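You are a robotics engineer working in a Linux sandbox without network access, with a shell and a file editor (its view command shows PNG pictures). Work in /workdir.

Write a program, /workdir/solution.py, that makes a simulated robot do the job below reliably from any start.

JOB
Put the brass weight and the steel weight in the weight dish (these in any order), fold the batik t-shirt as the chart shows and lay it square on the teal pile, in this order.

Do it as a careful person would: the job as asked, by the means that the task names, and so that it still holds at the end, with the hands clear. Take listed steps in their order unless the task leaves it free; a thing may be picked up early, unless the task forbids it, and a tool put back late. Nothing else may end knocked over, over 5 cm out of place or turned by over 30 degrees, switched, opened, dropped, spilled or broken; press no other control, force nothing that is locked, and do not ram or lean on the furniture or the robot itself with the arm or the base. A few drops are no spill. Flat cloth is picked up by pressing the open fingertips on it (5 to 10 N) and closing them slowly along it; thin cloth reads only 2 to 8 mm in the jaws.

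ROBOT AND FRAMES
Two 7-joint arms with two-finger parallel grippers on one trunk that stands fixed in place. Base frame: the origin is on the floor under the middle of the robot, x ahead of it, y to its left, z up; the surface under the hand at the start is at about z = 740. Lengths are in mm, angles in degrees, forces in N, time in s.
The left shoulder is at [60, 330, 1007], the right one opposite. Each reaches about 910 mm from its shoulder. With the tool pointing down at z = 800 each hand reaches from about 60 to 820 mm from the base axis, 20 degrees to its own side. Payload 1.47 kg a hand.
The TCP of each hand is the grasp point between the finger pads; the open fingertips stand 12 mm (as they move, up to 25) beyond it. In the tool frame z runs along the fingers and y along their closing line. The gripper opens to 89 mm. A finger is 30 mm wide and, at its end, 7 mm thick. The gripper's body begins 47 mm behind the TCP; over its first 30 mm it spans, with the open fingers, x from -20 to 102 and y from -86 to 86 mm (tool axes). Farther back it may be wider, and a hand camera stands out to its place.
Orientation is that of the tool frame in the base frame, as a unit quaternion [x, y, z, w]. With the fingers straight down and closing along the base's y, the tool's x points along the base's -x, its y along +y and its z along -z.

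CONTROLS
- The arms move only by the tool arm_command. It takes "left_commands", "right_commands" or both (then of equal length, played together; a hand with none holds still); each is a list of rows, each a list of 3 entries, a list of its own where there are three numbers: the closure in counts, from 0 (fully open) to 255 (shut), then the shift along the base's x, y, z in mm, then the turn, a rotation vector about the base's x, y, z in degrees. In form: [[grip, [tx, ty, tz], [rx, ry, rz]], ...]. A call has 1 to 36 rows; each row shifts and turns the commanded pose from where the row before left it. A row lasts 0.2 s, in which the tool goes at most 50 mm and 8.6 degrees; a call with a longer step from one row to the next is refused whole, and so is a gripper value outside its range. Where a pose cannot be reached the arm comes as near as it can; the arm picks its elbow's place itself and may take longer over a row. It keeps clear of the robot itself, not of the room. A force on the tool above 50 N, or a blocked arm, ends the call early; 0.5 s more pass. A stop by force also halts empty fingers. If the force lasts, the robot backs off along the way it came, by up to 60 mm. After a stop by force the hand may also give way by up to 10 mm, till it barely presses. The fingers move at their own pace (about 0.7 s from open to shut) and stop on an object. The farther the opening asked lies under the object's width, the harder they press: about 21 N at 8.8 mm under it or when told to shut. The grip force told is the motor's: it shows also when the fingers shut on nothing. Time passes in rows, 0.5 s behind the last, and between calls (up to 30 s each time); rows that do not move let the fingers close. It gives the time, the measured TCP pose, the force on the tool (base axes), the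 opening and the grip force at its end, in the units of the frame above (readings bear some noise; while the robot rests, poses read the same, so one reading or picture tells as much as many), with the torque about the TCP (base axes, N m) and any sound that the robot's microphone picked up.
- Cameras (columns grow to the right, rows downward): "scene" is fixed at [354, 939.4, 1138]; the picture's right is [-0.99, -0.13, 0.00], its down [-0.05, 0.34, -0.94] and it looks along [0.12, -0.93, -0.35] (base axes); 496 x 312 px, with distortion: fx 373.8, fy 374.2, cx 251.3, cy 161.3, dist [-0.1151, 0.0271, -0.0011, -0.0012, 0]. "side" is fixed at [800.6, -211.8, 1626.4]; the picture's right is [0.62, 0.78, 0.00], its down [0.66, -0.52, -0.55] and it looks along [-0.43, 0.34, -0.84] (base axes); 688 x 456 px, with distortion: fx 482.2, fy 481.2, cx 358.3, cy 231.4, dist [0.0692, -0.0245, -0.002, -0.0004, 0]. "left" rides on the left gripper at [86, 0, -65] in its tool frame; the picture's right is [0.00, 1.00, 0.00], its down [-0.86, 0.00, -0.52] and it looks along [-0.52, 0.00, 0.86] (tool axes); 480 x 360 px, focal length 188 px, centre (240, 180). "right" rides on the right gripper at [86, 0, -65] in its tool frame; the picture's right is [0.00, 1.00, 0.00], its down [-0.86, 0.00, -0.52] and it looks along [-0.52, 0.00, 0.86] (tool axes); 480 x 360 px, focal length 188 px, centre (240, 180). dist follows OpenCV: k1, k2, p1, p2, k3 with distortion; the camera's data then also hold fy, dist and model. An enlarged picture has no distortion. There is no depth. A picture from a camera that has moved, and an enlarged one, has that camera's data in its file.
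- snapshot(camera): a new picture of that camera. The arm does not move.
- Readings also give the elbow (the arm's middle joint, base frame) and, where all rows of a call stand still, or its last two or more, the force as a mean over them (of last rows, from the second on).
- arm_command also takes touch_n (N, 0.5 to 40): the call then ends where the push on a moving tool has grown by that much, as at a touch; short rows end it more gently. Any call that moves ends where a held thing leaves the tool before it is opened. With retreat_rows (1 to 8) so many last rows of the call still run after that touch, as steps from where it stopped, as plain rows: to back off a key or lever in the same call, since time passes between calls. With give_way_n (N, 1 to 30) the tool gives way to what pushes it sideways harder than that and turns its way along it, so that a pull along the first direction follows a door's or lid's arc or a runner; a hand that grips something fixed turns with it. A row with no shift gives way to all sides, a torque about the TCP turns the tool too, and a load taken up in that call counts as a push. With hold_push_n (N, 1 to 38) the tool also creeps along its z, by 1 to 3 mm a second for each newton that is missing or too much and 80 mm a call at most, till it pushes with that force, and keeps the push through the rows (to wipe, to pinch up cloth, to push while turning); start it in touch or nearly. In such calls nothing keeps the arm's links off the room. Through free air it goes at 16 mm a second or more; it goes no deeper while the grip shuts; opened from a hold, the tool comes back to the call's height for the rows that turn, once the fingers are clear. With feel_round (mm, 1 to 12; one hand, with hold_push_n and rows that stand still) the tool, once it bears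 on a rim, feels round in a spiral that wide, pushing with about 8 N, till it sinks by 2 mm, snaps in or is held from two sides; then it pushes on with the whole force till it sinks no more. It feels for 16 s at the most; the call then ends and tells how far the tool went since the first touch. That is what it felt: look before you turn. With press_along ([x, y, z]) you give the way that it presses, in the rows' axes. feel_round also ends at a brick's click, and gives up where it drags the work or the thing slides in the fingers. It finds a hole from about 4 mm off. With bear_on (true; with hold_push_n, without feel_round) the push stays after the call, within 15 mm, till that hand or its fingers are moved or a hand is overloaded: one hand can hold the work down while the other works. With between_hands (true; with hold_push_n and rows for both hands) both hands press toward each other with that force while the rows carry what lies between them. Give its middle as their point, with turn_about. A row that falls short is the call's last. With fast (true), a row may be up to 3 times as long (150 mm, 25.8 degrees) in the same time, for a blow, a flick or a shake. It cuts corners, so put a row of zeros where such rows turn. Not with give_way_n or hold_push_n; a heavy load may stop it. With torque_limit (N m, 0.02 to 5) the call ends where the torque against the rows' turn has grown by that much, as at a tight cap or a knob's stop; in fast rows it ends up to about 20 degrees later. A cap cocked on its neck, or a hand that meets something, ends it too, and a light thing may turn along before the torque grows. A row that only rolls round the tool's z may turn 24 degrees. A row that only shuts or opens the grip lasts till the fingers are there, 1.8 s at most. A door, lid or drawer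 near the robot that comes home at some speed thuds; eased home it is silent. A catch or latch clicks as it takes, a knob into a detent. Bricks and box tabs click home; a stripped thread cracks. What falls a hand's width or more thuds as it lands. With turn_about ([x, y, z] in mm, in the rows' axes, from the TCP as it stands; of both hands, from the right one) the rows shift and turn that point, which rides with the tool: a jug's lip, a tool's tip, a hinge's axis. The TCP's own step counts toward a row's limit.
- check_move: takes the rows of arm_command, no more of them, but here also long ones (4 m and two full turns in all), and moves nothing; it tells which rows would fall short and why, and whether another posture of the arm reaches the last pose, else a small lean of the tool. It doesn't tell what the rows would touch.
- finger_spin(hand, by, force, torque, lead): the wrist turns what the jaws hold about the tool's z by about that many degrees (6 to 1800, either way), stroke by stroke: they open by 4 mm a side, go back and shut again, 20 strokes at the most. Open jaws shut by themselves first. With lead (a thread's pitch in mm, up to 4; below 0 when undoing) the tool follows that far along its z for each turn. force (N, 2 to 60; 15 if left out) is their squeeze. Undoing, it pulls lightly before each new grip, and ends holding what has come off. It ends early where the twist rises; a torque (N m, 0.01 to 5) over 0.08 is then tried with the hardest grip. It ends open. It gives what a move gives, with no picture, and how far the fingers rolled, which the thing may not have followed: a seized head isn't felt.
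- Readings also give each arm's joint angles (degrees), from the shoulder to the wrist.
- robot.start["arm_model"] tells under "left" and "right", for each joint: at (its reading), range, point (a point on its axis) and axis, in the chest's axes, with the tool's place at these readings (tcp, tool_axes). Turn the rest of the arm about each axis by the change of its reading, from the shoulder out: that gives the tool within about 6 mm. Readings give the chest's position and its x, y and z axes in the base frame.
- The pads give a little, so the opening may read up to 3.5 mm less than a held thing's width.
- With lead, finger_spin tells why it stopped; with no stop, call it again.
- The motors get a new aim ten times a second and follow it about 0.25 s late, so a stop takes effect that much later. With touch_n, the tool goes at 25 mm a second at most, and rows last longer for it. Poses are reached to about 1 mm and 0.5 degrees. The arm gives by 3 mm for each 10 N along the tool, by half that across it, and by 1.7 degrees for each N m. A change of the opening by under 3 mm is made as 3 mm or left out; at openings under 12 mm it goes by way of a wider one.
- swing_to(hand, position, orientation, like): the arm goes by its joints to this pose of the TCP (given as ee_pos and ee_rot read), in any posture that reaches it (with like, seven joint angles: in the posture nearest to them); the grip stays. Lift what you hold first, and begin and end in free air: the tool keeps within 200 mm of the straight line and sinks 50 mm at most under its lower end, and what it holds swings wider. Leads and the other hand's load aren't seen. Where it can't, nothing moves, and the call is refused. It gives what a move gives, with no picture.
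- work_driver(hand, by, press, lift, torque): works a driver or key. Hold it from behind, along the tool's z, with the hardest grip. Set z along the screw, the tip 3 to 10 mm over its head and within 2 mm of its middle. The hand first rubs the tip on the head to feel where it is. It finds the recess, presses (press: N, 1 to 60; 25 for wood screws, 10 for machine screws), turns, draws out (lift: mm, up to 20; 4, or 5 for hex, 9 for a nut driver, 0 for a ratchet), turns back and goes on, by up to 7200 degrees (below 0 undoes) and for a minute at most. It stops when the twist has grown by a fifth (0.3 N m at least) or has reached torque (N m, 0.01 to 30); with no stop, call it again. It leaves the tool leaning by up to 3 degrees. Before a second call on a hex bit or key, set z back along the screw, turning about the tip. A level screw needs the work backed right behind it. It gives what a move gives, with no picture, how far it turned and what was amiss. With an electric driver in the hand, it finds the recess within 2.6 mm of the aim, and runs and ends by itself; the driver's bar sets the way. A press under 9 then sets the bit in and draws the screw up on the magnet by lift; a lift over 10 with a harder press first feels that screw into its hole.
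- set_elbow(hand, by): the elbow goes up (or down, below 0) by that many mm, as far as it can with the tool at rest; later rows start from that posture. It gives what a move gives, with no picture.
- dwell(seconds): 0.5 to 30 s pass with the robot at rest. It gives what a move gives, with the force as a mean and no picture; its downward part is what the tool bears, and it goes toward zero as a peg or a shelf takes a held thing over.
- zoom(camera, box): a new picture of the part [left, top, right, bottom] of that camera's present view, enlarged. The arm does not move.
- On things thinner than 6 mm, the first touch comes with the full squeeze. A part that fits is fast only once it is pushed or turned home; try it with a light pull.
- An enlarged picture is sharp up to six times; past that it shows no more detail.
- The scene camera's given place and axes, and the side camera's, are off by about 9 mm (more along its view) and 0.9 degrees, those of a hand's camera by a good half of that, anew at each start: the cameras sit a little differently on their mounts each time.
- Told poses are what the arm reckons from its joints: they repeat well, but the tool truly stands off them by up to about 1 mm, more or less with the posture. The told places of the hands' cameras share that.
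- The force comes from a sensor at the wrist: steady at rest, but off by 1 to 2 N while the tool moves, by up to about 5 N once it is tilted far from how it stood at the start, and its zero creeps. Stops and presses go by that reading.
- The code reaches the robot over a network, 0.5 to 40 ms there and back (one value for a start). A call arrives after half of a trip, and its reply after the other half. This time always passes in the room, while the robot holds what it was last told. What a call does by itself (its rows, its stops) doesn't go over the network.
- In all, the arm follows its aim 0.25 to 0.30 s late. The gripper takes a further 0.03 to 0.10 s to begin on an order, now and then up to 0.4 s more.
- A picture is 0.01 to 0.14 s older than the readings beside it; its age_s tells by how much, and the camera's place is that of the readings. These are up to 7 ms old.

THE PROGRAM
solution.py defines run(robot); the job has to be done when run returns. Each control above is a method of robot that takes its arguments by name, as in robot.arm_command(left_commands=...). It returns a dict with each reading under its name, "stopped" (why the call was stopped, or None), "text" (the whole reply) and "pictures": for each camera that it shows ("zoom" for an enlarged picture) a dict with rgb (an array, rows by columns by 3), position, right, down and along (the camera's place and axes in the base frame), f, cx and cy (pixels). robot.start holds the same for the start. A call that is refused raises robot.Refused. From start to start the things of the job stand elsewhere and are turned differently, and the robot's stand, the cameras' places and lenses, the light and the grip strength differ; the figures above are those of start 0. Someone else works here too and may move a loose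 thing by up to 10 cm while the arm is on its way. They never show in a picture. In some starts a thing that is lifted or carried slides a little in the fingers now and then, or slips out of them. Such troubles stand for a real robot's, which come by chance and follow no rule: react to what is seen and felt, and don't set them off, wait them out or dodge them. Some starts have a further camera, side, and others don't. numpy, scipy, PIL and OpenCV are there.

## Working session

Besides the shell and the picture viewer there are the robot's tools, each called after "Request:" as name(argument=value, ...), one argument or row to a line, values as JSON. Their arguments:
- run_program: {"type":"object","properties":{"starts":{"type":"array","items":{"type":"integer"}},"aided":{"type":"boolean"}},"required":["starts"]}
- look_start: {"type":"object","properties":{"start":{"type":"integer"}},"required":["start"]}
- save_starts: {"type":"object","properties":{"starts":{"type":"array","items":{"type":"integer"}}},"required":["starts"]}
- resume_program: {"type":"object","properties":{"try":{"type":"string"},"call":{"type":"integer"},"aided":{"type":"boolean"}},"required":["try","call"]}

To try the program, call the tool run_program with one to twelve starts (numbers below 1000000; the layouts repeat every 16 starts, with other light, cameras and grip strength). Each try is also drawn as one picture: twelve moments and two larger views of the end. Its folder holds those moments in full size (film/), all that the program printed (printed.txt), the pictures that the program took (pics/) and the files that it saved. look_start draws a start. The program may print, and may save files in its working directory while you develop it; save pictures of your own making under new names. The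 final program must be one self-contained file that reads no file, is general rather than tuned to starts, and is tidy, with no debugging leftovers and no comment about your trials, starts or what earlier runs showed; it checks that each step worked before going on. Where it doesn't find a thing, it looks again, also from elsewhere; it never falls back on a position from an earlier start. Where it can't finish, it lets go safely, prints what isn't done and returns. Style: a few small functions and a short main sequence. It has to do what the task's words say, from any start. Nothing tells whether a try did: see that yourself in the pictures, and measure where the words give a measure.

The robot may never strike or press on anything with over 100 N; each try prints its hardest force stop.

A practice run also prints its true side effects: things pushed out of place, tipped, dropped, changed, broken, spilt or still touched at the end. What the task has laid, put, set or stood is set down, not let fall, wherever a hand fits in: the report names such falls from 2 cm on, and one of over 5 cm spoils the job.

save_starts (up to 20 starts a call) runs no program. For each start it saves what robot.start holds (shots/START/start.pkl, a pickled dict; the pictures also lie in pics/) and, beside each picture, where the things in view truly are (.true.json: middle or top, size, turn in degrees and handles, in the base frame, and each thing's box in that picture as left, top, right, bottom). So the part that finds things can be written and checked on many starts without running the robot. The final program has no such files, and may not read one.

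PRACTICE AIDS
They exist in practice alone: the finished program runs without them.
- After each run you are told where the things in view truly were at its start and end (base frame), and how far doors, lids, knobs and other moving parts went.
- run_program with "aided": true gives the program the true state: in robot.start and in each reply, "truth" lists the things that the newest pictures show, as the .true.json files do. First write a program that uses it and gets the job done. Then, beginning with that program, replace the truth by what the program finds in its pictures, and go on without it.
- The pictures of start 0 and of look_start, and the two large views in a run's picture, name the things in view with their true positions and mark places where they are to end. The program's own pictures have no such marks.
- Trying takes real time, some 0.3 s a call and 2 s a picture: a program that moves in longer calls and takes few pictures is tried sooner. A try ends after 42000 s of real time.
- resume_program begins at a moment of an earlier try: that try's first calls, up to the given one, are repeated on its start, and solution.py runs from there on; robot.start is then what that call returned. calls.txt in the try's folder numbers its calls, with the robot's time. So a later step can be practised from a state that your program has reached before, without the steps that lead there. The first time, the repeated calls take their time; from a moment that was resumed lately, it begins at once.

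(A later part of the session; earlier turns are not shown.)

View /tmp/a.png

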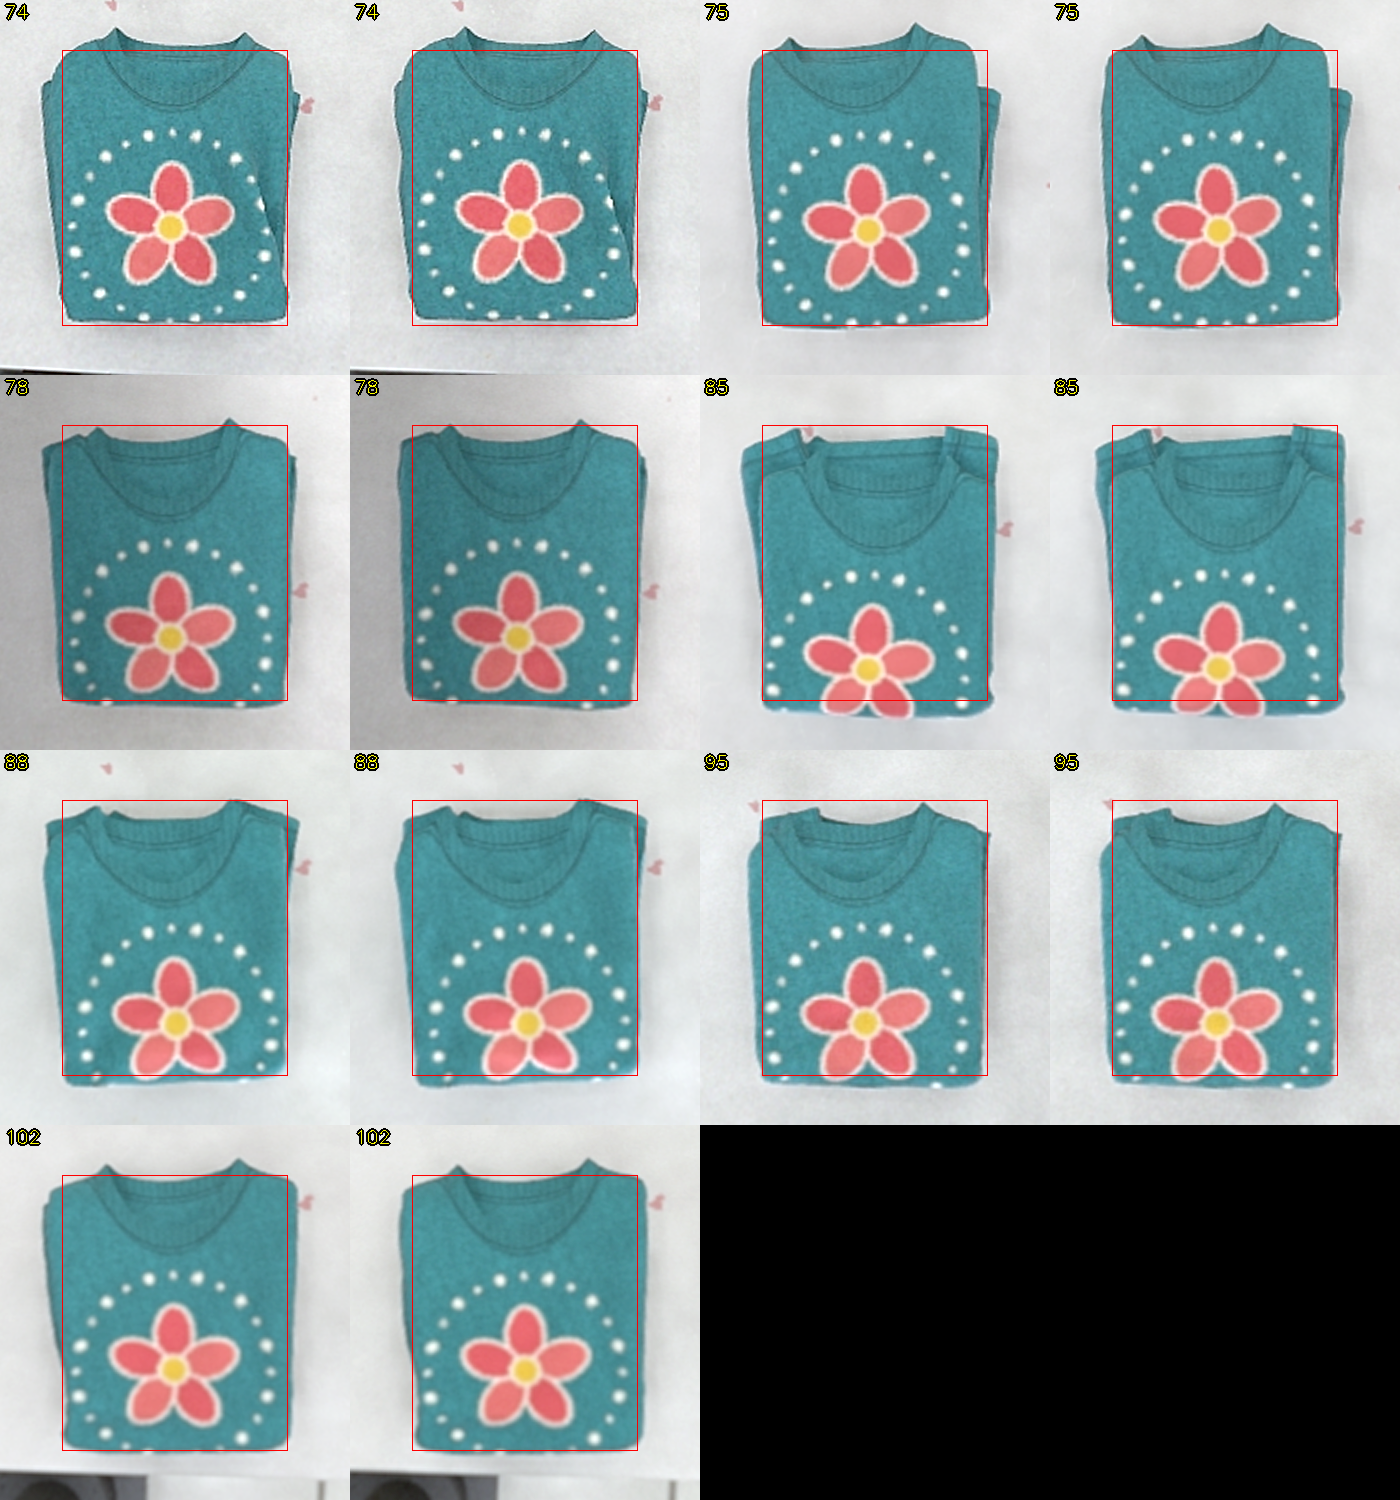

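```bash
cd /workdir; ls; wc -l dev/main.py dev/harness.py solution.py; cat solution.py
```

```text
dev
pics
runs
shots
solution.py
start0
  655 dev/main.py
   47 dev/harness.py
   15 solution.py
  717 total
import sys; sys.path.insert(0,'/workdir/dev')
import harness, main020 as main
def G(gap,l,r): return dict(gap=gap,fl=l,ll=l+1,fr=r,lr=r,W=180,D=45,pat=1)
def P(op,off,slide,steps,tilt,force=7): return dict(fop=op,foff=off,slide=slide,steps=steps,tilt=tilt,fforce=force)
def H(slide): return dict(hu=-20+28*slide,fend=-12+8*slide)
def A(g,p): return {**g,**p,**H(p['slide'])}
B=dict(end='B',gap=72,fl=10,fr=6,least=5.5,out=35,fend=-6,D=35,W=182)
V={74:A(G(69,15,8),P(46,6,1,8,8)),75:A(G(56,16,10),P(46,6,1,8,8)),78:A(G(50,20,14),P(46,6,1,8,8)),
   85:A(G(56,16,10),P(54,8,0,10,6)),88:A(G(50,20,14),P(54,9,0,2,0,10)),95:A(G(56,16,10),P(50,7,.5,9,8)),102:A(G(56,16,10),P(38,6,1,6,10,10)),
   89:dict(A(G(62,14,8),P(54,8,0,10,6,10)),end='R',hu=-10),97:dict(A(G(62,14,8),P(52,6,1,9,4)),end='R'),
   91:dict(B,hu=10,tries=[P(46,2,1,8,10),P(56,2,1,10,7,14),P(60,2,0,12,3,10)]),
   99:dict(B,hu=2,tries=[P(56,4,1,10,8,12),P(46,4,.5,8,5,12),P(60,-4,0,12,0,12)]),
   87:dict(B,hu=16,tries=[P(56,0,.5,11,4,10),P(50,0,1.3,9,12,7),P(66,-8,.5,13,4,16)])}
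def run(robot):
    harness.go(main,robot,**V[harness.start_no()])
```

```bash
cd /workdir; sed -n 1,420p dev/main.py
```

```text
"""Puts both weights in the dish, folds the t-shirt as the chart shows and lays it on the pile.

A pose is [x, y, z of the fingertips, yaw, lean toward x, lean toward y]. At yaw 180 the fingers
close along y and the hand's camera is on the far side. Shirt measures are u (from the hem toward
the collar) and v (to the left of that).
"""
import cv2
import numpy as np
from scipy import ndimage
from scipy.interpolate import CubicHermiteSpline
from scipy.optimize import least_squares
from scipy.spatial.transform import Rotation

HANDS = ('left', 'right')
SIDE = {'left': 1, 'right': -1}
SHOULDER = {hand: np.array([60, 330 * SIDE[hand], 1007.0]) for hand in HANDS}
TIP = 25.0                  # nearly shut fingertips beyond the TCP
CAMERA_AHEAD = 86.0
TABLE = 740.0
PILE_TOP = TABLE + 42
FOLDED_WIDTH = 182.0
MAP_ORIGIN, MAP_SIZE = np.array([100, -850]), (850, 1450)
STILL = [0, 0, 0]

K = dict(W=182, end='A', hop=42, hoff=6, hz=13, hlean=10, hu=-20, lag=12, fop=54, foff=9, fforce=7, D=50, fz=16, fl=8, fr=4, tilt=0, gap=70, steps=2, fend=-12, out=65, least=1.2, slide=0, lt=180, ll=13, lr=4, pat=0, spread=0)


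class Failed(Exception):
    """A step did not work."""


def unit(angle):
    return np.array([np.cos(np.radians(angle)), np.sin(np.radians(angle))])


def other(hand):
    return HANDS[1 - HANDS.index(hand)]


# ---------------------------------------------------------------- seeing

class View:
    """A hand camera's picture, with the camera's pose corrected for its mounting error."""

    def __init__(self, picture, error):
        self.picture = picture
        axes = np.array([picture[k] for k in ('right', 'down', 'along')], float).T
        self.position = picture['position'] + axes @ error[:3]
        lens = [[picture['f'], 0, picture['cx'] - 0.5], [0, picture['f'], picture['cy'] - 0.5], [0, 0, 1]]
        self.projection = lens @ (axes @ Rotation.from_rotvec(error[3:], degrees=True).as_matrix()).T

    def pixel(self, point):
        p = self.projection @ (point - self.position)
        return p[:2] / p[2]

    def point(self, pixel, z):
        ray = np.linalg.solve(self.projection, np.r_[pixel, 1])
        return (self.position + ray * (z - self.position[2]) / ray[2])[:2]

    def map(self, z):
        """The level z from above (1 mm a pixel, columns along x) in log colours, and where it is seen."""
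        rgb = np.log(self.picture['rgb'].astype(np.float32) + 8)
        clear = np.zeros(rgb.shape[:2], np.float32)
        clear[:215] = clear[:260, 172:308] = 1      # above and between the open fingers
        light = rgb.min(axis=2)[:200]
        rgb -= np.median(rgb[:200][light >= np.percentile(light, 90)], axis=0)
        plane = self.projection @ np.c_[np.eye(3)[:, :2], np.r_[MAP_ORIGIN, z] - self.position]
        image, seen = (cv2.warpPerspective(a, plane, MAP_SIZE, flags=cv2.INTER_LINEAR | cv2.WARP_INVERSE_MAP)
                       for a in (rgb, clear))
        return cv2.GaussianBlur(image, (0, 0), 1.2), cv2.erode(seen, np.ones((7, 7))) > 0.999

    def blobs(self, colour, z, least):
        """The filled patches of a colour that are larger than least (mm2), each with whether it is seen whole."""
        image, seen = self.map(z)
        r, g, b = cv2.split(image)
        red = (r - g > 0.45) & (g - b < 0.25)
        mask = {'red': red,
                'teal': (g - r > 0.25) & (b - r > 0.15),
                'wood': (r - g > 0.25) & (r - b > 0.45) & (r - g > 0.8 * (g - b))}[colour] & seen
        labels, _ = ndimage.label(mask)
        areas = np.bincount(labels[mask], minlength=1)
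        patches = [ndimage.binary_fill_holes(labels == k) for k in np.argsort(-areas) if areas[k] > least]
        return [(patch, seen[grown(patch, 2)].all()) for patch in patches]

    def rings(self, z, radius):
        """How much of a circle of this radius stands out round each place of the map (1 at most)."""
        image, seen = self.map(z)
        gx, gy = cv2.Sobel(image, -1, 1, 0) / 8, cv2.Sobel(image, -1, 0, 1) / 8
        weight = seen / ((gx * gx + gy * gy).sum(2) + 0.03 ** 2)
        y, x = np.mgrid[-radius - 5:radius + 6, -radius - 5:radius + 6]
        ring = np.exp(-((np.hypot(x, y) - radius) / 2) ** 2)
        ring, angle = ring / ring.sum(), 2 * np.arctan2(y, x)
        return (cv2.filter2D((gx * gx - gy * gy).sum(2) * weight, -1, ring * np.cos(angle))
                + cv2.filter2D(2 * (gx * gy).sum(2) * weight, -1, ring * np.sin(angle)))


def grown(mask, by):
    return cv2.dilate(mask.astype(np.uint8), np.ones((2 * by + 1, 2 * by + 1))) > 0


def points_of(mask):
    return np.argwhere(mask)[:, ::-1] + MAP_ORIGIN


def hull(mask):
    outline = cv2.convexHull(cv2.findNonZero(mask.astype(np.uint8)))
    return cv2.fillConvexPoly(np.zeros(mask.shape, np.uint8), outline, 1) > 0


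def span(values):
    """The ends of an evenly filled range, unmoved by a few strays."""
    low, high = np.percentile(values, [5, 95])
    return np.array([low, high]) + np.array([-1, 1]) * (high - low) / 18


class Shape:
    """A flat thing in a frame that is square with its edges, with u nearest to the given heading."""

    def __init__(self, mask, heading):
        smooth = cv2.GaussianBlur(mask.astype(np.float32), (0, 0), 5)
        normals = cv2.Sobel(smooth, -1, 1, 0) + 1j * cv2.Sobel(smooth, -1, 0, 1)
        normals = normals[abs(normals) > 0.2]
        off = (np.angle(normals, deg=True) - heading + 45) % 90 - 45
        turns = np.arange(-45, 45, 0.25)
        votes = [np.exp(-(((off - turn + 45) % 90 - 45) / 5) ** 2).sum() for turn in turns]
        self.heading = heading + turns[np.argmax(votes)]
        self.axes = np.array([unit(self.heading), unit(self.heading + 90)])
        self.u, self.v = self.axes @ points_of(mask).T
        self.area = len(self.u)
        self.middle = self.at(span(self.u).mean(), span(self.v).mean())
        self.size = np.array([np.ptp(span(self.u)), np.ptp(span(self.v))])

    def at(self, u, v):
        return np.array([u, v]) @ self.axes

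    def sides(self, u, half=15):
        return span(self.v[abs(self.u - u) < half])

    def ends(self, v, half=8):
        return span(self.u[abs(self.v - v) < half])


def flower_in(view, z):
    """The middle of the five petals on the largest piece of cloth in view."""
    cloth = view.blobs('teal', z, 15000)
    petals = [points_of(patch).mean(0) for patch, whole in view.blobs('red', z, 150)
              if whole and cloth and cloth[0][0][patch].all()]
    return np.mean(petals, axis=0) if len(petals) == 5 else None


def weights_in(view):
    """The places where a round foot with a knob above it stands."""
    score = (view.rings(TABLE + 11, 22) + view.rings(TABLE + 33, 11)) / 2
    cloths = [hull(patch) for patch, _ in view.blobs('teal', TABLE + 11, 2000)]
    for petal, _ in view.blobs('red', TABLE + 11, 100):
        if any(cloth[petal].any() for cloth in cloths):
            score[grown(petal, 20)] = 0
    peaks = (score == cv2.dilate(score, np.ones((41, 41)))) & (score > 0.45)
    return list(points_of(peaks)[np.argsort(-score[peaks])].astype(float))


def dish_in(view):
    for patch, whole in view.blobs('wood', TABLE + 20, 3000):
        dish = Shape(hull(patch), 90)
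        if whole and np.allclose(sorted(dish.size), [85, 140], atol=22):
            return dish if dish.size[0] > dish.size[1] else Shape(hull(patch), 0)
    return None


def cloth_in(view, near, heading, z, convex=False):
    """The piece of teal cloth that lies at this place, if all of it is seen."""
    for patch, whole in view.blobs('teal', z, 15000):
        if whole and np.linalg.norm(points_of(patch).mean(0) - near) < 160:
            return Shape(hull(patch) if convex else patch, heading)
    return None


# ---------------------------------------------------------------- moving

def pose(xy, z, yaw=180, lean=(0, 0)):
    return np.array([*xy, z, yaw, *lean], float)


def shifted(poses, xy=(0, 0), z=0):
    return {hand: p + pose(xy, z, 0) for hand, p in poses.items()}


def rotation(p):
    return Rotation.from_rotvec([p[5], -p[4], 0], degrees=True) * Rotation.from_euler('yz', [180, p[3]], degrees=True)


def tcp(p):
    return p[:3] - TIP * rotation(p).apply([0, 0, 1])


def bearing(hand, p):
    return np.degrees(np.arctan2(*(p[:2] - SHOULDER[hand][:2])[::-1]))


def distance(hand, xy):
    return np.linalg.norm(xy - SHOULDER[hand][:2])


def reachable(hand, p, way=None):
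    """The pose with the fingers leant away from the shoulder as far as the arm's length demands."""
    p = p.copy()
    for _ in range(60):
        axis = rotation(p).apply([0, 0, 1])
        wrist = p[:3] - 272 * axis - SHOULDER[hand]
        if np.hypot(wrist @ axis, np.linalg.norm(np.cross(wrist, axis)) - 76) < 632:
            break
        p[4:] += unit(bearing(hand, p) if way is None else way)
    return p


def elbow_up(model, hand, p):
    """The joint angles that reach the pose with the arm in an upright plane."""
    def miss(angles):
        place, turn = np.array(model['tcp'], float), Rotation.from_matrix(np.transpose(model['tool_axes']))
        for axis, point, change in reversed(list(zip(model['axis'], model['point'], angles - model['at']))):
            joint = Rotation.from_rotvec(np.multiply(axis, change), degrees=True)
            place, turn = point + joint.apply(place - point), joint * turn
        place[2] += SHOULDER[hand][2]
        return np.r_[place - tcp(p), 5 * (turn * rotation(p).inv()).as_rotvec(degrees=True), 0.2 * angles[2]]
    swivel = -SIDE[hand] * bearing(hand, p)
    return least_squares(miss, [swivel, 10, 0, 100, 0, 80, swivel - SIDE[hand] * (180 - p[3])]).x


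def counts(opening):
    return int(round(255 * (1 - opening / 89)))


class Arms:
    """The two arms and their cameras."""

    def __init__(self, robot):
        self.robot = robot
        self.state = robot.start
        self.closure = {hand: 0 for hand in HANDS}
        self.camera_error = {hand: np.zeros(6) for hand in HANDS}

    def pose(self, hand):
        turn = Rotation.from_quat(self.state[hand + '_ee_rot'])
        axis = turn.apply([0, 0, 1])
        slant = max(np.hypot(*axis[:2]), 1e-9)
        tip = self.state[hand + '_ee_pos'] + TIP * axis
        p = pose(tip[:2], tip[2], 0, axis[:2] / slant * np.degrees(np.arctan2(slant, -axis[2])))
        yaw = -(rotation(p).inv() * turn).as_rotvec(degrees=True)[2]
        wound = bearing(hand, p) + 180 + SIDE[hand] * self.state[hand + '_joint angles'][6]
        p[3] = yaw + 360 * round((wound - yaw) / 360)
        return p

    def opening(self, hand):
        return self.state[hand + '_opening']

    def command(self, rows, **options):
        self.state = self.robot.arm_command(**{hand + '_commands': rows[hand] for hand in rows}, **options)
        stop = self.state['stopped']
        if stop and ('left the tool' not in stop or any(self.closure[hand] == 255 for hand in rows)):
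            raise Failed(stop)

    def move(self, *waypoints, step=45, **options):
        """Takes the hands through waypoints ({hand: pose}), by at most step mm a row."""
        last = {hand: self.pose(hand) for hand in waypoints[0]}
        rows = {hand: [] for hand in last}
        for goal in waypoints:
            count = int(max(max(np.linalg.norm(tcp(goal[hand]) - tcp(last[hand])) / step,
                                np.linalg.norm((goal[hand] - last[hand])[3:]) / 7.5) for hand in last)) + 1
            for hand in last:
                way = np.linspace(last[hand], goal[hand], count + 1)
                rows[hand] += [[self.closure[hand], (tcp(b) - tcp(a)).tolist(),
                                (rotation(b) * rotation(a).inv()).as_rotvec(degrees=True).tolist()]
                               for a, b in zip(way, way[1:])]
            last = goal
        for first in range(0, len(rows[hand]), 36):
            self.command({hand: rows[hand][first:first + 36] for hand in rows}, **options)

    def swing(self, hand, p):
        """Goes through free air to the pose and ends with the elbow up."""
        like = elbow_up(self.robot.start['arm_model'][hand], hand, p)
        try:
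            self.state = self.robot.swing_to(hand=hand, position=tcp(p).tolist(),
                                             orientation=rotation(p).as_quat().tolist(), like=like.tolist())
        except self.robot.Refused as why:
            print('refused', why)
            self.move({hand: p})

    def grip(self, hands, opening):
        self.closure.update({hand: counts(opening) for hand in hands})
        self.command({hand: [[self.closure[hand], STILL, STILL]] for hand in hands})

    def park(self, hand):
        rest = pose((340, 480 * SIDE[hand]), 960)
        if np.linalg.norm(self.pose(hand)[:3] - rest[:3]) > 20:
            self.swing(hand, rest)

    def look(self, hand, p):
        """A picture from this pose, with the other hand out of the way."""
        self.park(other(hand))
        self.closure[hand] = 0
        self.move({hand: reachable(hand, p)})
        return View(self.robot.snapshot(camera=hand)['pictures'][hand], self.camera_error[hand])

    def look_at(self, xy, z, hand=None, lean=0):
        """A picture from the height z with this place amid its clear part; at lean 15 it is from straight above."""
        hand = hand or min(HANDS, key=lambda h: distance(h, xy))
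        p = pose(xy, z, 180, (lean, 0))
        for _ in range(3):
            leant = reachable(hand, p)
            camera, ray = rotation(leant).apply([[CAMERA_AHEAD, 0, -90], [-0.27, 0, 1]])
            p[:2] = xy - (camera + ray * (TABLE - z - camera[2]) / ray[2])[:2]
        return self.look(hand, p)

    def find(self, name, finder, xy, z, hand=None, lean=0):
        """Looks at a place, then round it from higher up, till the finder sees its thing."""
        for shift in ([0, 0], [0, 0], [-70, 0], [70, 0], [0, -150], [0, 150]):
            found = finder(self.look_at(np.add(xy, shift), z, hand, lean))
            if found is not None:
                return found
            z = max(z, 1060)
        raise Failed(f'cannot find {name}')


def calibrate(arms, hand, flower):
    """Finds the camera's mounting error from pictures of the flower at several turns and heights."""
    sightings = []
    for turn, z, behind, aside in ((0, 1020, 110, 0), (0, 900, 40, 110), (0, 900, 110, -40), (90, 900, 130, -70),
                                   (90, 1000, 30, 60), (-70, 900, 30, 80), (-70, 1000, 90, -20)):
        ahead = unit(turn * SIDE[hand])
        place = flower + (behind - CAMERA_AHEAD) * ahead - aside * SIDE[hand] * np.array([ahead[1], -ahead[0]])
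        view = arms.look(hand, pose(place, z, 180 + turn * SIDE[hand]))
        seen = flower_in(view, TABLE + 4)
        if seen is not None:
            sightings.append((view.picture, view.pixel(np.r_[seen, TABLE + 4])))
    if len(sightings) < 4:
        raise Failed('cannot see the flower to set the cameras by')

    def misfit(x):
        gaps = [View(picture, x[:6]).point(pixel, TABLE + 4) - x[6:] for picture, pixel in sightings]
        return np.r_[np.ravel(gaps) / 0.7, x[:3] / 4, x[3:6] / 0.4]
    fit = least_squares(misfit, np.r_[np.zeros(6), flower], loss='soft_l1', f_scale=2)
    print('calib', hand, len(sightings), fit.x.round(2), (fit.fun[:-6] * .7).round(1))
    arms.camera_error[hand] = fit.x[:6]
    return fit.x[6:]


# ---------------------------------------------------------------- the weights

def in_dish(dish, xy):
    return (abs(dish.axes @ (xy - dish.middle)) < [50, 25]).all()


def loose_weights(arms, dish, flower):
    """The weights that stand outside the dish, the nearest to it first."""
    found = []
    for hand in HANDS:
        for xy in weights_in(arms.look_at(flower + [-170, 190 * SIDE[hand]], 1000, hand)):
            if not in_dish(dish, xy) and all(np.linalg.norm(xy - known) > 30 for known in found):
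                found.append(xy)
    return sorted(found, key=lambda xy: np.linalg.norm(xy - dish.middle))


def carry_weight(arms, weight, dish, slot):
    """Takes a weight by its knob and sets it down in one half of the dish."""
    hand = min(HANDS, key=lambda h: max(distance(h, weight), distance(h, dish.middle)))

    def nearest(view):
        return min((xy for xy in weights_in(view) if not in_dish(dish, xy) and np.linalg.norm(xy - weight) < 130),
                   key=lambda xy: np.linalg.norm(xy - weight), default=None)
    weight = arms.find('the weight', nearest, weight, 880, hand)
    print('weight', weight)
    knob = {hand: reachable(hand, pose(weight, TABLE + 16))}
    arms.closure[hand] = counts(50)
    arms.move(shifted(knob, z=50))
    arms.move(knob, touch_n=6)
    arms.grip([hand], 0)
    if not 10 < arms.opening(hand) < 26:
        raise Failed('the knob is not in the fingers')
    place = {hand: reachable(hand, pose(dish.middle + 28 * slot * dish.axes[0], TABLE + 21.5))}
    arms.move(shifted(knob, z=32), shifted(place, z=27), place, step=30)
    arms.grip([hand], 32)
    arms.move(shifted(place, z=90))


def put_weights(arms, flower):
    for slot in (1, -1, 0, 0, 0):
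        dish = arms.find('the dish', dish_in, flower + [-220, 300], 1000)
        view = arms.look_at(dish.middle, 880)
        dish = dish_in(view) or dish
        inside = [xy for xy in weights_in(view) if in_dish(dish, xy)]
        print('dish', dish.middle, dish.heading, dish.size, inside)
        if len(inside) == 2:
            return
        slot = -np.sign((inside[0] - dish.middle) @ dish.axes[0]) if inside else 1
        loose = loose_weights(arms, dish, flower)
        print('loose', loose)
        try:
            if loose:
                carry_weight(arms, loose[0], dish, slot)
        except Failed as why:
            print('retry', why)
            let_go(arms)
    raise Failed('the weights are not both in the dish')


# ---------------------------------------------------------------- the shirt

def let_go(arms):
    arms.grip(HANDS, 45)
    arms.move({hand: pose(arms.pose(hand)[:2], max(arms.pose(hand)[2], 850), arms.pose(hand)[3], arms.pose(hand)[4:])
               for hand in HANDS})


def pinch(arms, grips, opening, outward, least=1.2, force=7, steps=2, slide=0):
    """Presses the open fingertips on the cloth and closes them along it; lets go again if they hold too little."""
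    for hand in reversed(HANDS):
        if hand in grips:
            arms.swing(hand, reachable(hand, shifted(grips, (0, 60 * SIDE[hand]), 120)[hand]))
    arms.closure.update({hand: counts(opening) for hand in grips})
    arms.move(shifted(grips, z=70), grips)
```

```bash
cd /workdir; sed -n 420,660p dev/main.py; cat dev/harness.py
```

```text
    arms.move(shifted(grips, z=70), grips)
    if max(np.linalg.norm((arms.pose(hand) - grips[hand])[:3]) for hand in grips) > 12:
        raise Failed('the hands do not get to the cloth')
    openings = [opening] * 2 + list(np.linspace(opening, 0 if steps == 2 else 12, steps + 1)) + [0] * (1 if steps == 2 else 2)
    shifts = np.diff(np.maximum(openings + [0], 8)) * slide / 2
    arms.closure.update({hand: 255 for hand in grips})
    arms.command({hand: [[counts(o), [*(outward * s), 0], STILL] for o, s in zip(openings, shifts)] for hand in grips},
                 hold_push_n=force, press_along=[0, 0, -1])
    mark(arms, 'pinch', grips)
    if min(arms.opening(hand) for hand in grips) < least:
        held = shifted({hand: arms.pose(hand) for hand in grips}, z=8)
        arms.move(held)
        release(arms, held, outward)
        raise Failed('the fingers hold too few layers')


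def release(arms, poses, way, stroke=50):
    """Opens the fingers and strokes the pinched edge flat along the way it was laid."""
    mark(arms, 'release', poses)
    arms.grip(poses, 22)
    arms.move(shifted(poses, stroke * way), shifted(poses, stroke * way, 80), step=20)


def mark(arms, name, hands=()):
    pass


def turn_face_down(arms, shirt):
    """Lifts the shirt by its left fold line and lays it down across the table, back up and that side folded in."""
    middle = shirt.sides(shirt.u.min() + 100, 60).mean()
    hem, top = shirt.ends(middle + K['W'] / 2 + 2)
    print('shirt', shirt.heading, shirt.at(hem, middle), top - hem)
    length = top - hem - 29
    start, centre = shirt.at(hem + 18 + length / 2, middle + K['W'] / 2 + 2), shirt.at(hem, middle)
    slant = np.linalg.norm(reachable('right', pose(shirt.at(top - 11, middle + K['W'] / 2 + 2), TABLE + 10, 180, 20 * shirt.axes[0]),
                                     shirt.heading)[4:])

    def line(xy, z, heading, lean=20):
        return {'left': reachable('left', pose(xy - length / 2 * unit(heading), z, 180 + heading)),
                'right': reachable('right', pose(xy + length / 2 * unit(heading), z + 15 * np.sin(np.radians(lean)),
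                                                 180 + heading, lean * unit(heading)))}
    pinch(arms, line(start, TABLE + 6, shirt.heading, slant), 32, np.zeros(2))
    end = np.array([max(centre[0] + 25, 318), centre[1]])
    lift = np.array([min(start[0], 490), start[1] - 60])
    arms.move(line(start - [0, 10], TABLE + 50, shirt.heading, slant), line(lift, TABLE + 220, shirt.heading - 10),
              line(lift - [0, 30], TABLE + 345, -30), line(end + [322, 0], TABLE + 350, -75),
              line(end + [352, 0], TABLE + 345, -90), step=35)
    mark(arms, 'hang')
    laid = line(end, TABLE + 12, -90)
    arms.move(line(end + [332, 0], TABLE + 315, -90), line(end + [222, 0], TABLE + 210, -90),
              line(end + [42, 0], TABLE + 47, -90), laid, step=25)
    release(arms, laid, np.array([-1, 0]), 45)
    return end + [160, 0]


def arc(start, length, height, angle):
    """How far along and how high a pinched edge is at this angle of its fold."""
    angle = np.radians(angle)
    return length * (1 - np.cos(angle)) / 2, start + (height - start) * angle / np.pi + 0.4 * length * np.sin(angle)


def fold_side(arms, shirt):
    """Folds the far side and its sleeve in."""
    hem = shirt.u.min()
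    near, far = shirt.sides(hem + 40)
    hem = shirt.ends(far - 25)[0]
    tip = shirt.v.max()
    cuff = shirt.u[shirt.v > tip - 12].mean() - 4
    print('half', shirt.heading, shirt.at(hem, near), far - near, shirt.sides(hem + 220) - near, tip - shirt.sides(cuff, 5)[0], cuff - hem, shirt.u.max() - hem)
    way = -shirt.axes[1]
    grips = {'left': shirt.at(hem + 20, far - 11), 'right': shirt.at(cuff, tip - 11)}
    travel = {'left': 2 * (far - near - K['W']) - 64, 'right': 2 * (tip - shirt.sides(cuff, 25)[0] - K['W']) - 64}

    def at(angle):
        points = {hand: arc(TABLE + 6, travel[hand], TABLE + 13, angle) for hand in HANDS}
        return {hand: reachable(hand, pose(grips[hand] + along * way, z, 180 + shirt.heading)) for hand, (along, z) in points.items()}
    pinch(arms, at(0), 30, -way)
    arms.move(*[at(angle) for angle in range(15, 181, 15)], step=35)
    release(arms, at(180), way, 45)
    return shirt.at(hem + 220, near + K['W'] / 2 + 14)


def pair(xy, z, heading, lean, left_turn=180, right_lean=0, tilt=0, gap=70):
    """Both hands side by side across a strip of cloth, closing along the heading; the left one leans outward."""
    along, across = unit(heading), unit(heading + 90)
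    return {'left': reachable('left', pose(xy - gap * across, z + 15 * np.sin(np.radians(lean)), heading + 90 + left_turn, lean * across + tilt * along)),
            'right': reachable('right', pose(xy + gap * across, z + 15 * np.sin(np.radians(right_lean)), heading + 270, -right_lean * across + tilt * along))}


def fold_hem(arms, strip):
    """Draws the strip to the left, out of the pile's way, and folds the hem up to the collar."""
    middle = strip.sides(strip.u.min() + 40).mean()
    hem = np.mean([strip.ends(middle + v)[0] for v in (-65, 65)])
    target = strip.sides(hem + 400).mean() - 3
    print('strip', strip.heading, strip.at(hem, middle), np.array([np.ptp(strip.sides(hem + u)) for u in (30, 130, 230, 340, 400)]), target - middle, strip.u.max() - hem)
    opening, off = K['hop'], K['hoff']
    travel = strip.u.max() - K['hu'] - hem - 2 * (opening - off) - 3
    shift = max(0, -134 - strip.at(strip.u.max() + max(0, -K['hu']) - opening / 2, middle)[1])
    print('shift', shift, 'collar to', strip.at(strip.u.max() - opening / 2 - shift, target))

    def at(angle, back):
        along, z = arc(TABLE + 10, travel, TABLE + K['hz'], angle)
        return pair(strip.at(hem + opening / 2 - off + along - back, middle + (target - middle) * angle / 180), z,
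                    strip.heading, 3 + (K['hlean'] - 3) * min(1, angle / 90), 0, 2)
    pinch(arms, at(0, 0), opening, -strip.axes[0])
    arms.move(at(15, 0), at(30, 0), at(45, 0), at(45, shift + K['lag']), step=35)
    arms.move(*[at(angle, shift) for angle in range(60, 181, 15)], step=35)
    release(arms, at(180, shift), strip.axes[0], 45)
    return strip.at(strip.u.max() - 115 - shift, target)


def push_pile(arms, pile, middle, heading):
    """Steers the pile to this place and heading with two fingertips against the side of its lowest shirt."""
    (x0, y0), (x1, y1) = pile.middle, middle
    way = np.sign(y1 - y0)
    course = CubicHermiteSpline([0, 1], [x0, x1], np.tan(np.radians([pile.heading, heading])) * (y0 - y1))

    def fingers(share, gap, z):
        turn = np.degrees(np.arctan(course(share, 1) / (y0 - y1)))
        inward = way * unit(turn + 90)
        xy = [course(share), y0 + share * (y1 - y0)] + 3 * unit(turn) - (100 + gap) * inward
        return {'right': pose(xy, TABLE + z, 180 - 90 * way + turn, (17 - 3 * way) * inward)}
    arms.closure['right'] = 0
    arms.swing('right', fingers(0, 25, 110)['right'])
    arms.move(fingers(0, 25, -3))
    arms.move(*[fingers(share, 0, -3) for share in np.linspace(0, 1, 9)], step=16)
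    arms.move(fingers(1, 30, 0))
    arms.move(fingers(1, 30, 130))


def lay_on_pile(arms, packet, pile, tried=0, top=PILE_TOP):
    """Lifts the folded shirt by its fold and lays it on the pile, turned over."""
    sign = -1 if K['end'] == 'B' else 1
    K.update(K.get('tries', [{}] * 3)[tried])
    if sign > 0:
        middle = packet.sides(packet.u.min() + 50, 25).mean()
        edge = packet.ends(middle, 70)[0]
    else:
        middle = packet.sides(packet.u.max() - 60, 25).mean()
        edge = np.mean([np.percentile(packet.u[(packet.v - middle) * k > 0], 99.95) for k in (1, -1)])
    print('packet', packet.heading, packet.middle, packet.size, np.ptp(packet.u), middle - span(packet.v).mean())
    print('pile', pile.heading, pile.middle, pile.size, np.ptp(pile.u))
    opening, off = K['fop'], K['foff']
    hang = 218 - (opening - off)
    slid = K['slide'] * (opening - 8) / 2

    def lifted(along, z, tilt=0, lean=K['fl']):
        return pair(packet.at(edge + sign * (opening / 2 - off + along), middle), TABLE + z, packet.heading, lean, K['lt'], K['fr'], sign * tilt, K['gap'] + K['spread'] * (z > 40))

    def over(ahead, z):
        centre = span(pile.v).mean()
        end = pile.ends(centre, 40)[0] + 113 - sign * (113 - (opening - off + K['fend']))
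        return pair(pile.at(end + sign * ahead, centre), top + z, pile.heading - 180, K['ll'], K['lt'], K['lr'], 0, K['gap'] + K['spread'])
    pinch(arms, lifted(0, 26, K['tilt']), opening, -sign * packet.axes[0], K['least'] if tried < 2 else 1.2, K['fforce'], K['steps'], K['slide'])
    if K['end'] == 'R':
        e = 226 - (opening / 2 - off)
        arms.move(*[lifted(a, z, 0, K['ll']) for a, z in ((slid + 10, 55), (70, 95), (150, 125), (e + 30, 135), (e + 0.7 * hang, 0.72 * hang))], step=35)
        mark(arms, 'over')
        arms.move(*[lifted(a, z, 0, K['ll']) for a, z in ((e + 0.9 * hang + 5, 0.45 * hang), (e + hang + 10, 45), (e + hang + 15, 18))], step=25)
        release(arms, lifted(e + hang + 15, 18, 0, K['ll']), packet.axes[0], opening - off + 4)
        return
    arms.move(lifted(slid + 10, 60), lifted(0.6 * hang, hang), lifted(0.6 * hang, hang + 75), step=35)
    D = K['D']
    path = [over(x * hang + f * D, h * hang + 10) for x, h, f in ((.7, .85, 1), (.49, .7, .9), (.23, .45, .7), (.08, .24, .5), (.01, .075, .35))]
    arms.move(over(hang + K['out'], hang + 30), over(hang + K['out'], 0.85 * hang + 10), step=40)
    mark(arms, 'over')
    arms.move(*path[:3], step=28)
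    mark(arms, 'half')
    arms.move(*path[3:], over(0, K['fz']), step=22)
    release(arms, over(0, K['fz']), -sign * pile.axes[0], opening - off + 4)


def square_up(arms, pile, top=PILE_TOP):
    """Pats both sides of the collar end in till they are flush with the pile."""
    def sides(gap, z):
        return pair(pile.middle + 62 * pile.axes[0], top + z, pile.heading - 180, 0, 180, 0, 0, 88 + 15 + gap)
    for hand in reversed(HANDS):
        arms.swing(hand, sides(45, 110)[hand])
    arms.closure.update({hand: counts(50) for hand in HANDS})
    arms.move(sides(45, -14))
    arms.move(sides(K['pat'] - 1, -14), sides(45, -14), step=12)
    arms.move(sides(45, 110))


def persist(arms, step):
    """Does a step; where it fails, lets go and does it anew."""
    for tried in range(3):
        try:
            return step(tried)
        except Failed as why:
            print('retry', why)
            let_go(arms)
    raise Failed('three tries failed')


def run(robot):
    arms = Arms(robot)
    for hand in HANDS:
        arms.park(hand)
    flower = arms.find('the shirt', lambda view: flower_in(view, TABLE + 4), np.array([560, -50]), 1060, 'right', 15)
    for hand in HANDS:
        flower = calibrate(arms, hand, flower)
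    put_weights(arms, flower)

    def cloth(near, heading, level, z, convex=False):
        return arms.find('the shirt', lambda view: cloth_in(view, near, heading, level, convex), near, z, 'right', 15)
    place = turn_face_down(arms, cloth(flower - [40, 0], 0, TABLE + 2, 1110))
    place = fold_side(arms, cloth(place, -90, TABLE + 4, 1060))
    place = persist(arms, lambda tried: fold_hem(arms, cloth(place, -90, TABLE + 6, 960)))
    if K['end'] == 'R':
        packet = cloth(place, -90, TABLE + 10, 960)
        lay_on_pile(arms, packet, packet)
        arms.look_at(place - [0, 230], 990, 'right', 15)
        return mark(arms, 'done')
    home = cloth(flower + [-130, -420], 0, PILE_TOP - 10, 1080, True)
    home = cloth(home.middle, 0, PILE_TOP - 10, 990, True)
    print('home', home.heading, home.middle)
    way = -280 - home.middle[1]
    ahead = home.middle[0] - way * np.tan(np.radians(home.heading / 2))
    near = np.array([np.clip(np.clip(ahead, max(420, flower[0] - 165), 480), ahead - 0.15 * way, ahead + 0.15 * way), -280])
    print('near', near)
    push_pile(arms, home, near, 0)
    pile = cloth(near, 0, PILE_TOP - 10, 990, True)
    persist(arms, lambda tried: lay_on_pile(arms, cloth(place, -90, TABLE + 10, 960), pile, tried))
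    done = cloth(pile.middle, pile.heading, PILE_TOP + 8, 1020, True)
    print('done', done.heading, done.middle, done.size)
    mark(arms, 'done')
    if K['pat']:
        square_up(arms, pile)
        done = cloth(pile.middle, pile.heading, PILE_TOP + 8, 1020, True)
        print('patted', done.heading, done.middle, done.size)
        return mark(arms, 'done')
    push_pile(arms, pile, home.middle, home.heading)
    done = cloth(home.middle, home.heading, PILE_TOP + 8, 1020, True)
    print('back', done.heading, done.middle, done.size)
    mark(arms, 'done')
import sys, time, pickle, re, os, traceback
sys.path.insert(0,'/workdir/dev')
import numpy as np
np.set_printoptions(precision=1, suppress=True, linewidth=220)
import lib
def start_no(): return int(re.findall(r'start(\d+)',os.getcwd())[-1])
def instrument(M, robot):
    sys.stdout=open('log.txt','a',buffering=1)
    t0=time.time(); rec=[]; fixed={}
    def save(): pickle.dump(rec,open('rec.pkl','wb'))
    def caller():
        return '/'.join(f.name for f in traceback.extract_stack() if f.filename==M.__file__ and f.name not in('run','command','move','<lambda>','cloth','persist'))
    def note(a,tag,goal=None):
        r=a.state; ex=[k[:5]+' '+str(r[k])[:150] for k in r if 'out of reach' in k]
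        print(f"[{tag}] t={r['time']:.0f} real={time.time()-t0:.0f} {(r.get('stopped') or '')[:90]}",*[f"| {h[0]} {a.pose(h)} Fz{r[h+'_force'][2]} o={r[h+'_opening']}" for h in M.HANDS],*['SHORT '+e for e in ex])
    cmd=M.Arms.command; sw=M.Arms.swing; look=M.Arms.look
    def command(a,rows,**o):
        try: cmd(a,rows,**o)
        finally: note(a,caller())
    def swing(a,h,p):
        sw(a,h,p); note(a,caller())
    def look_(a,h,p):
        v=look(a,h,p); rec.append(dict(tag=caller(),kind='look',hand=h,pic=v.picture,err=a.camera_error[h].copy(),t=a.state['time'],truth=last.get('truth'))); save()
        return v
    last={}
    class R:
        def __getattr__(s,n): return getattr(robot,n)
        def snapshot(s,camera):
            r=robot.snapshot(camera=camera); last['truth']=r.get('truth'); r.pop('truth',None); return r
    def mark(a,name,hands=()):
        tag=caller()+':'+name
        for h in hands: rec.append(dict(tag=tag,kind='hand',hand=h,pic=robot.snapshot(camera=h)['pictures'][h]))
        if name!='pinch':
            p=a.pose('right')[:3].copy()
            if name=='done': p[2]=800; p[0]-=40
            elif name!='release': p[2]=(p[2]+740)/2
            pic=robot.start['pictures']['scene']; u,v=lib.project(pic,p); s=pic['f']*(330 if 'turn' in tag else 230)/np.linalg.norm(p-pic['position']); H,W=pic['rgb'].shape[:2]; sy=s*.7
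            box=[int(max(0,u-s)),int(max(0,v-sy)),int(min(W,u+s)),int(min(H,v+sy))]
            try: r=robot.zoom(camera='scene',box=box); rec.append(dict(tag=tag,kind='scene',pic=r['pictures']['zoom'],truth=r.get('truth')))
            except Exception as e: print('zoom',e)
        save()
    M.Arms.command=command; M.Arms.swing=swing; M.Arms.look=look_; M.mark=mark
    return R()
def go(M,robot,**K):
    R=instrument(M,robot); M.K.update(K); print(M.K)
    try: M.run(R)
    except Exception: traceback.print_exc(file=sys.stdout); print('CRASH',file=sys.__stdout__)
```

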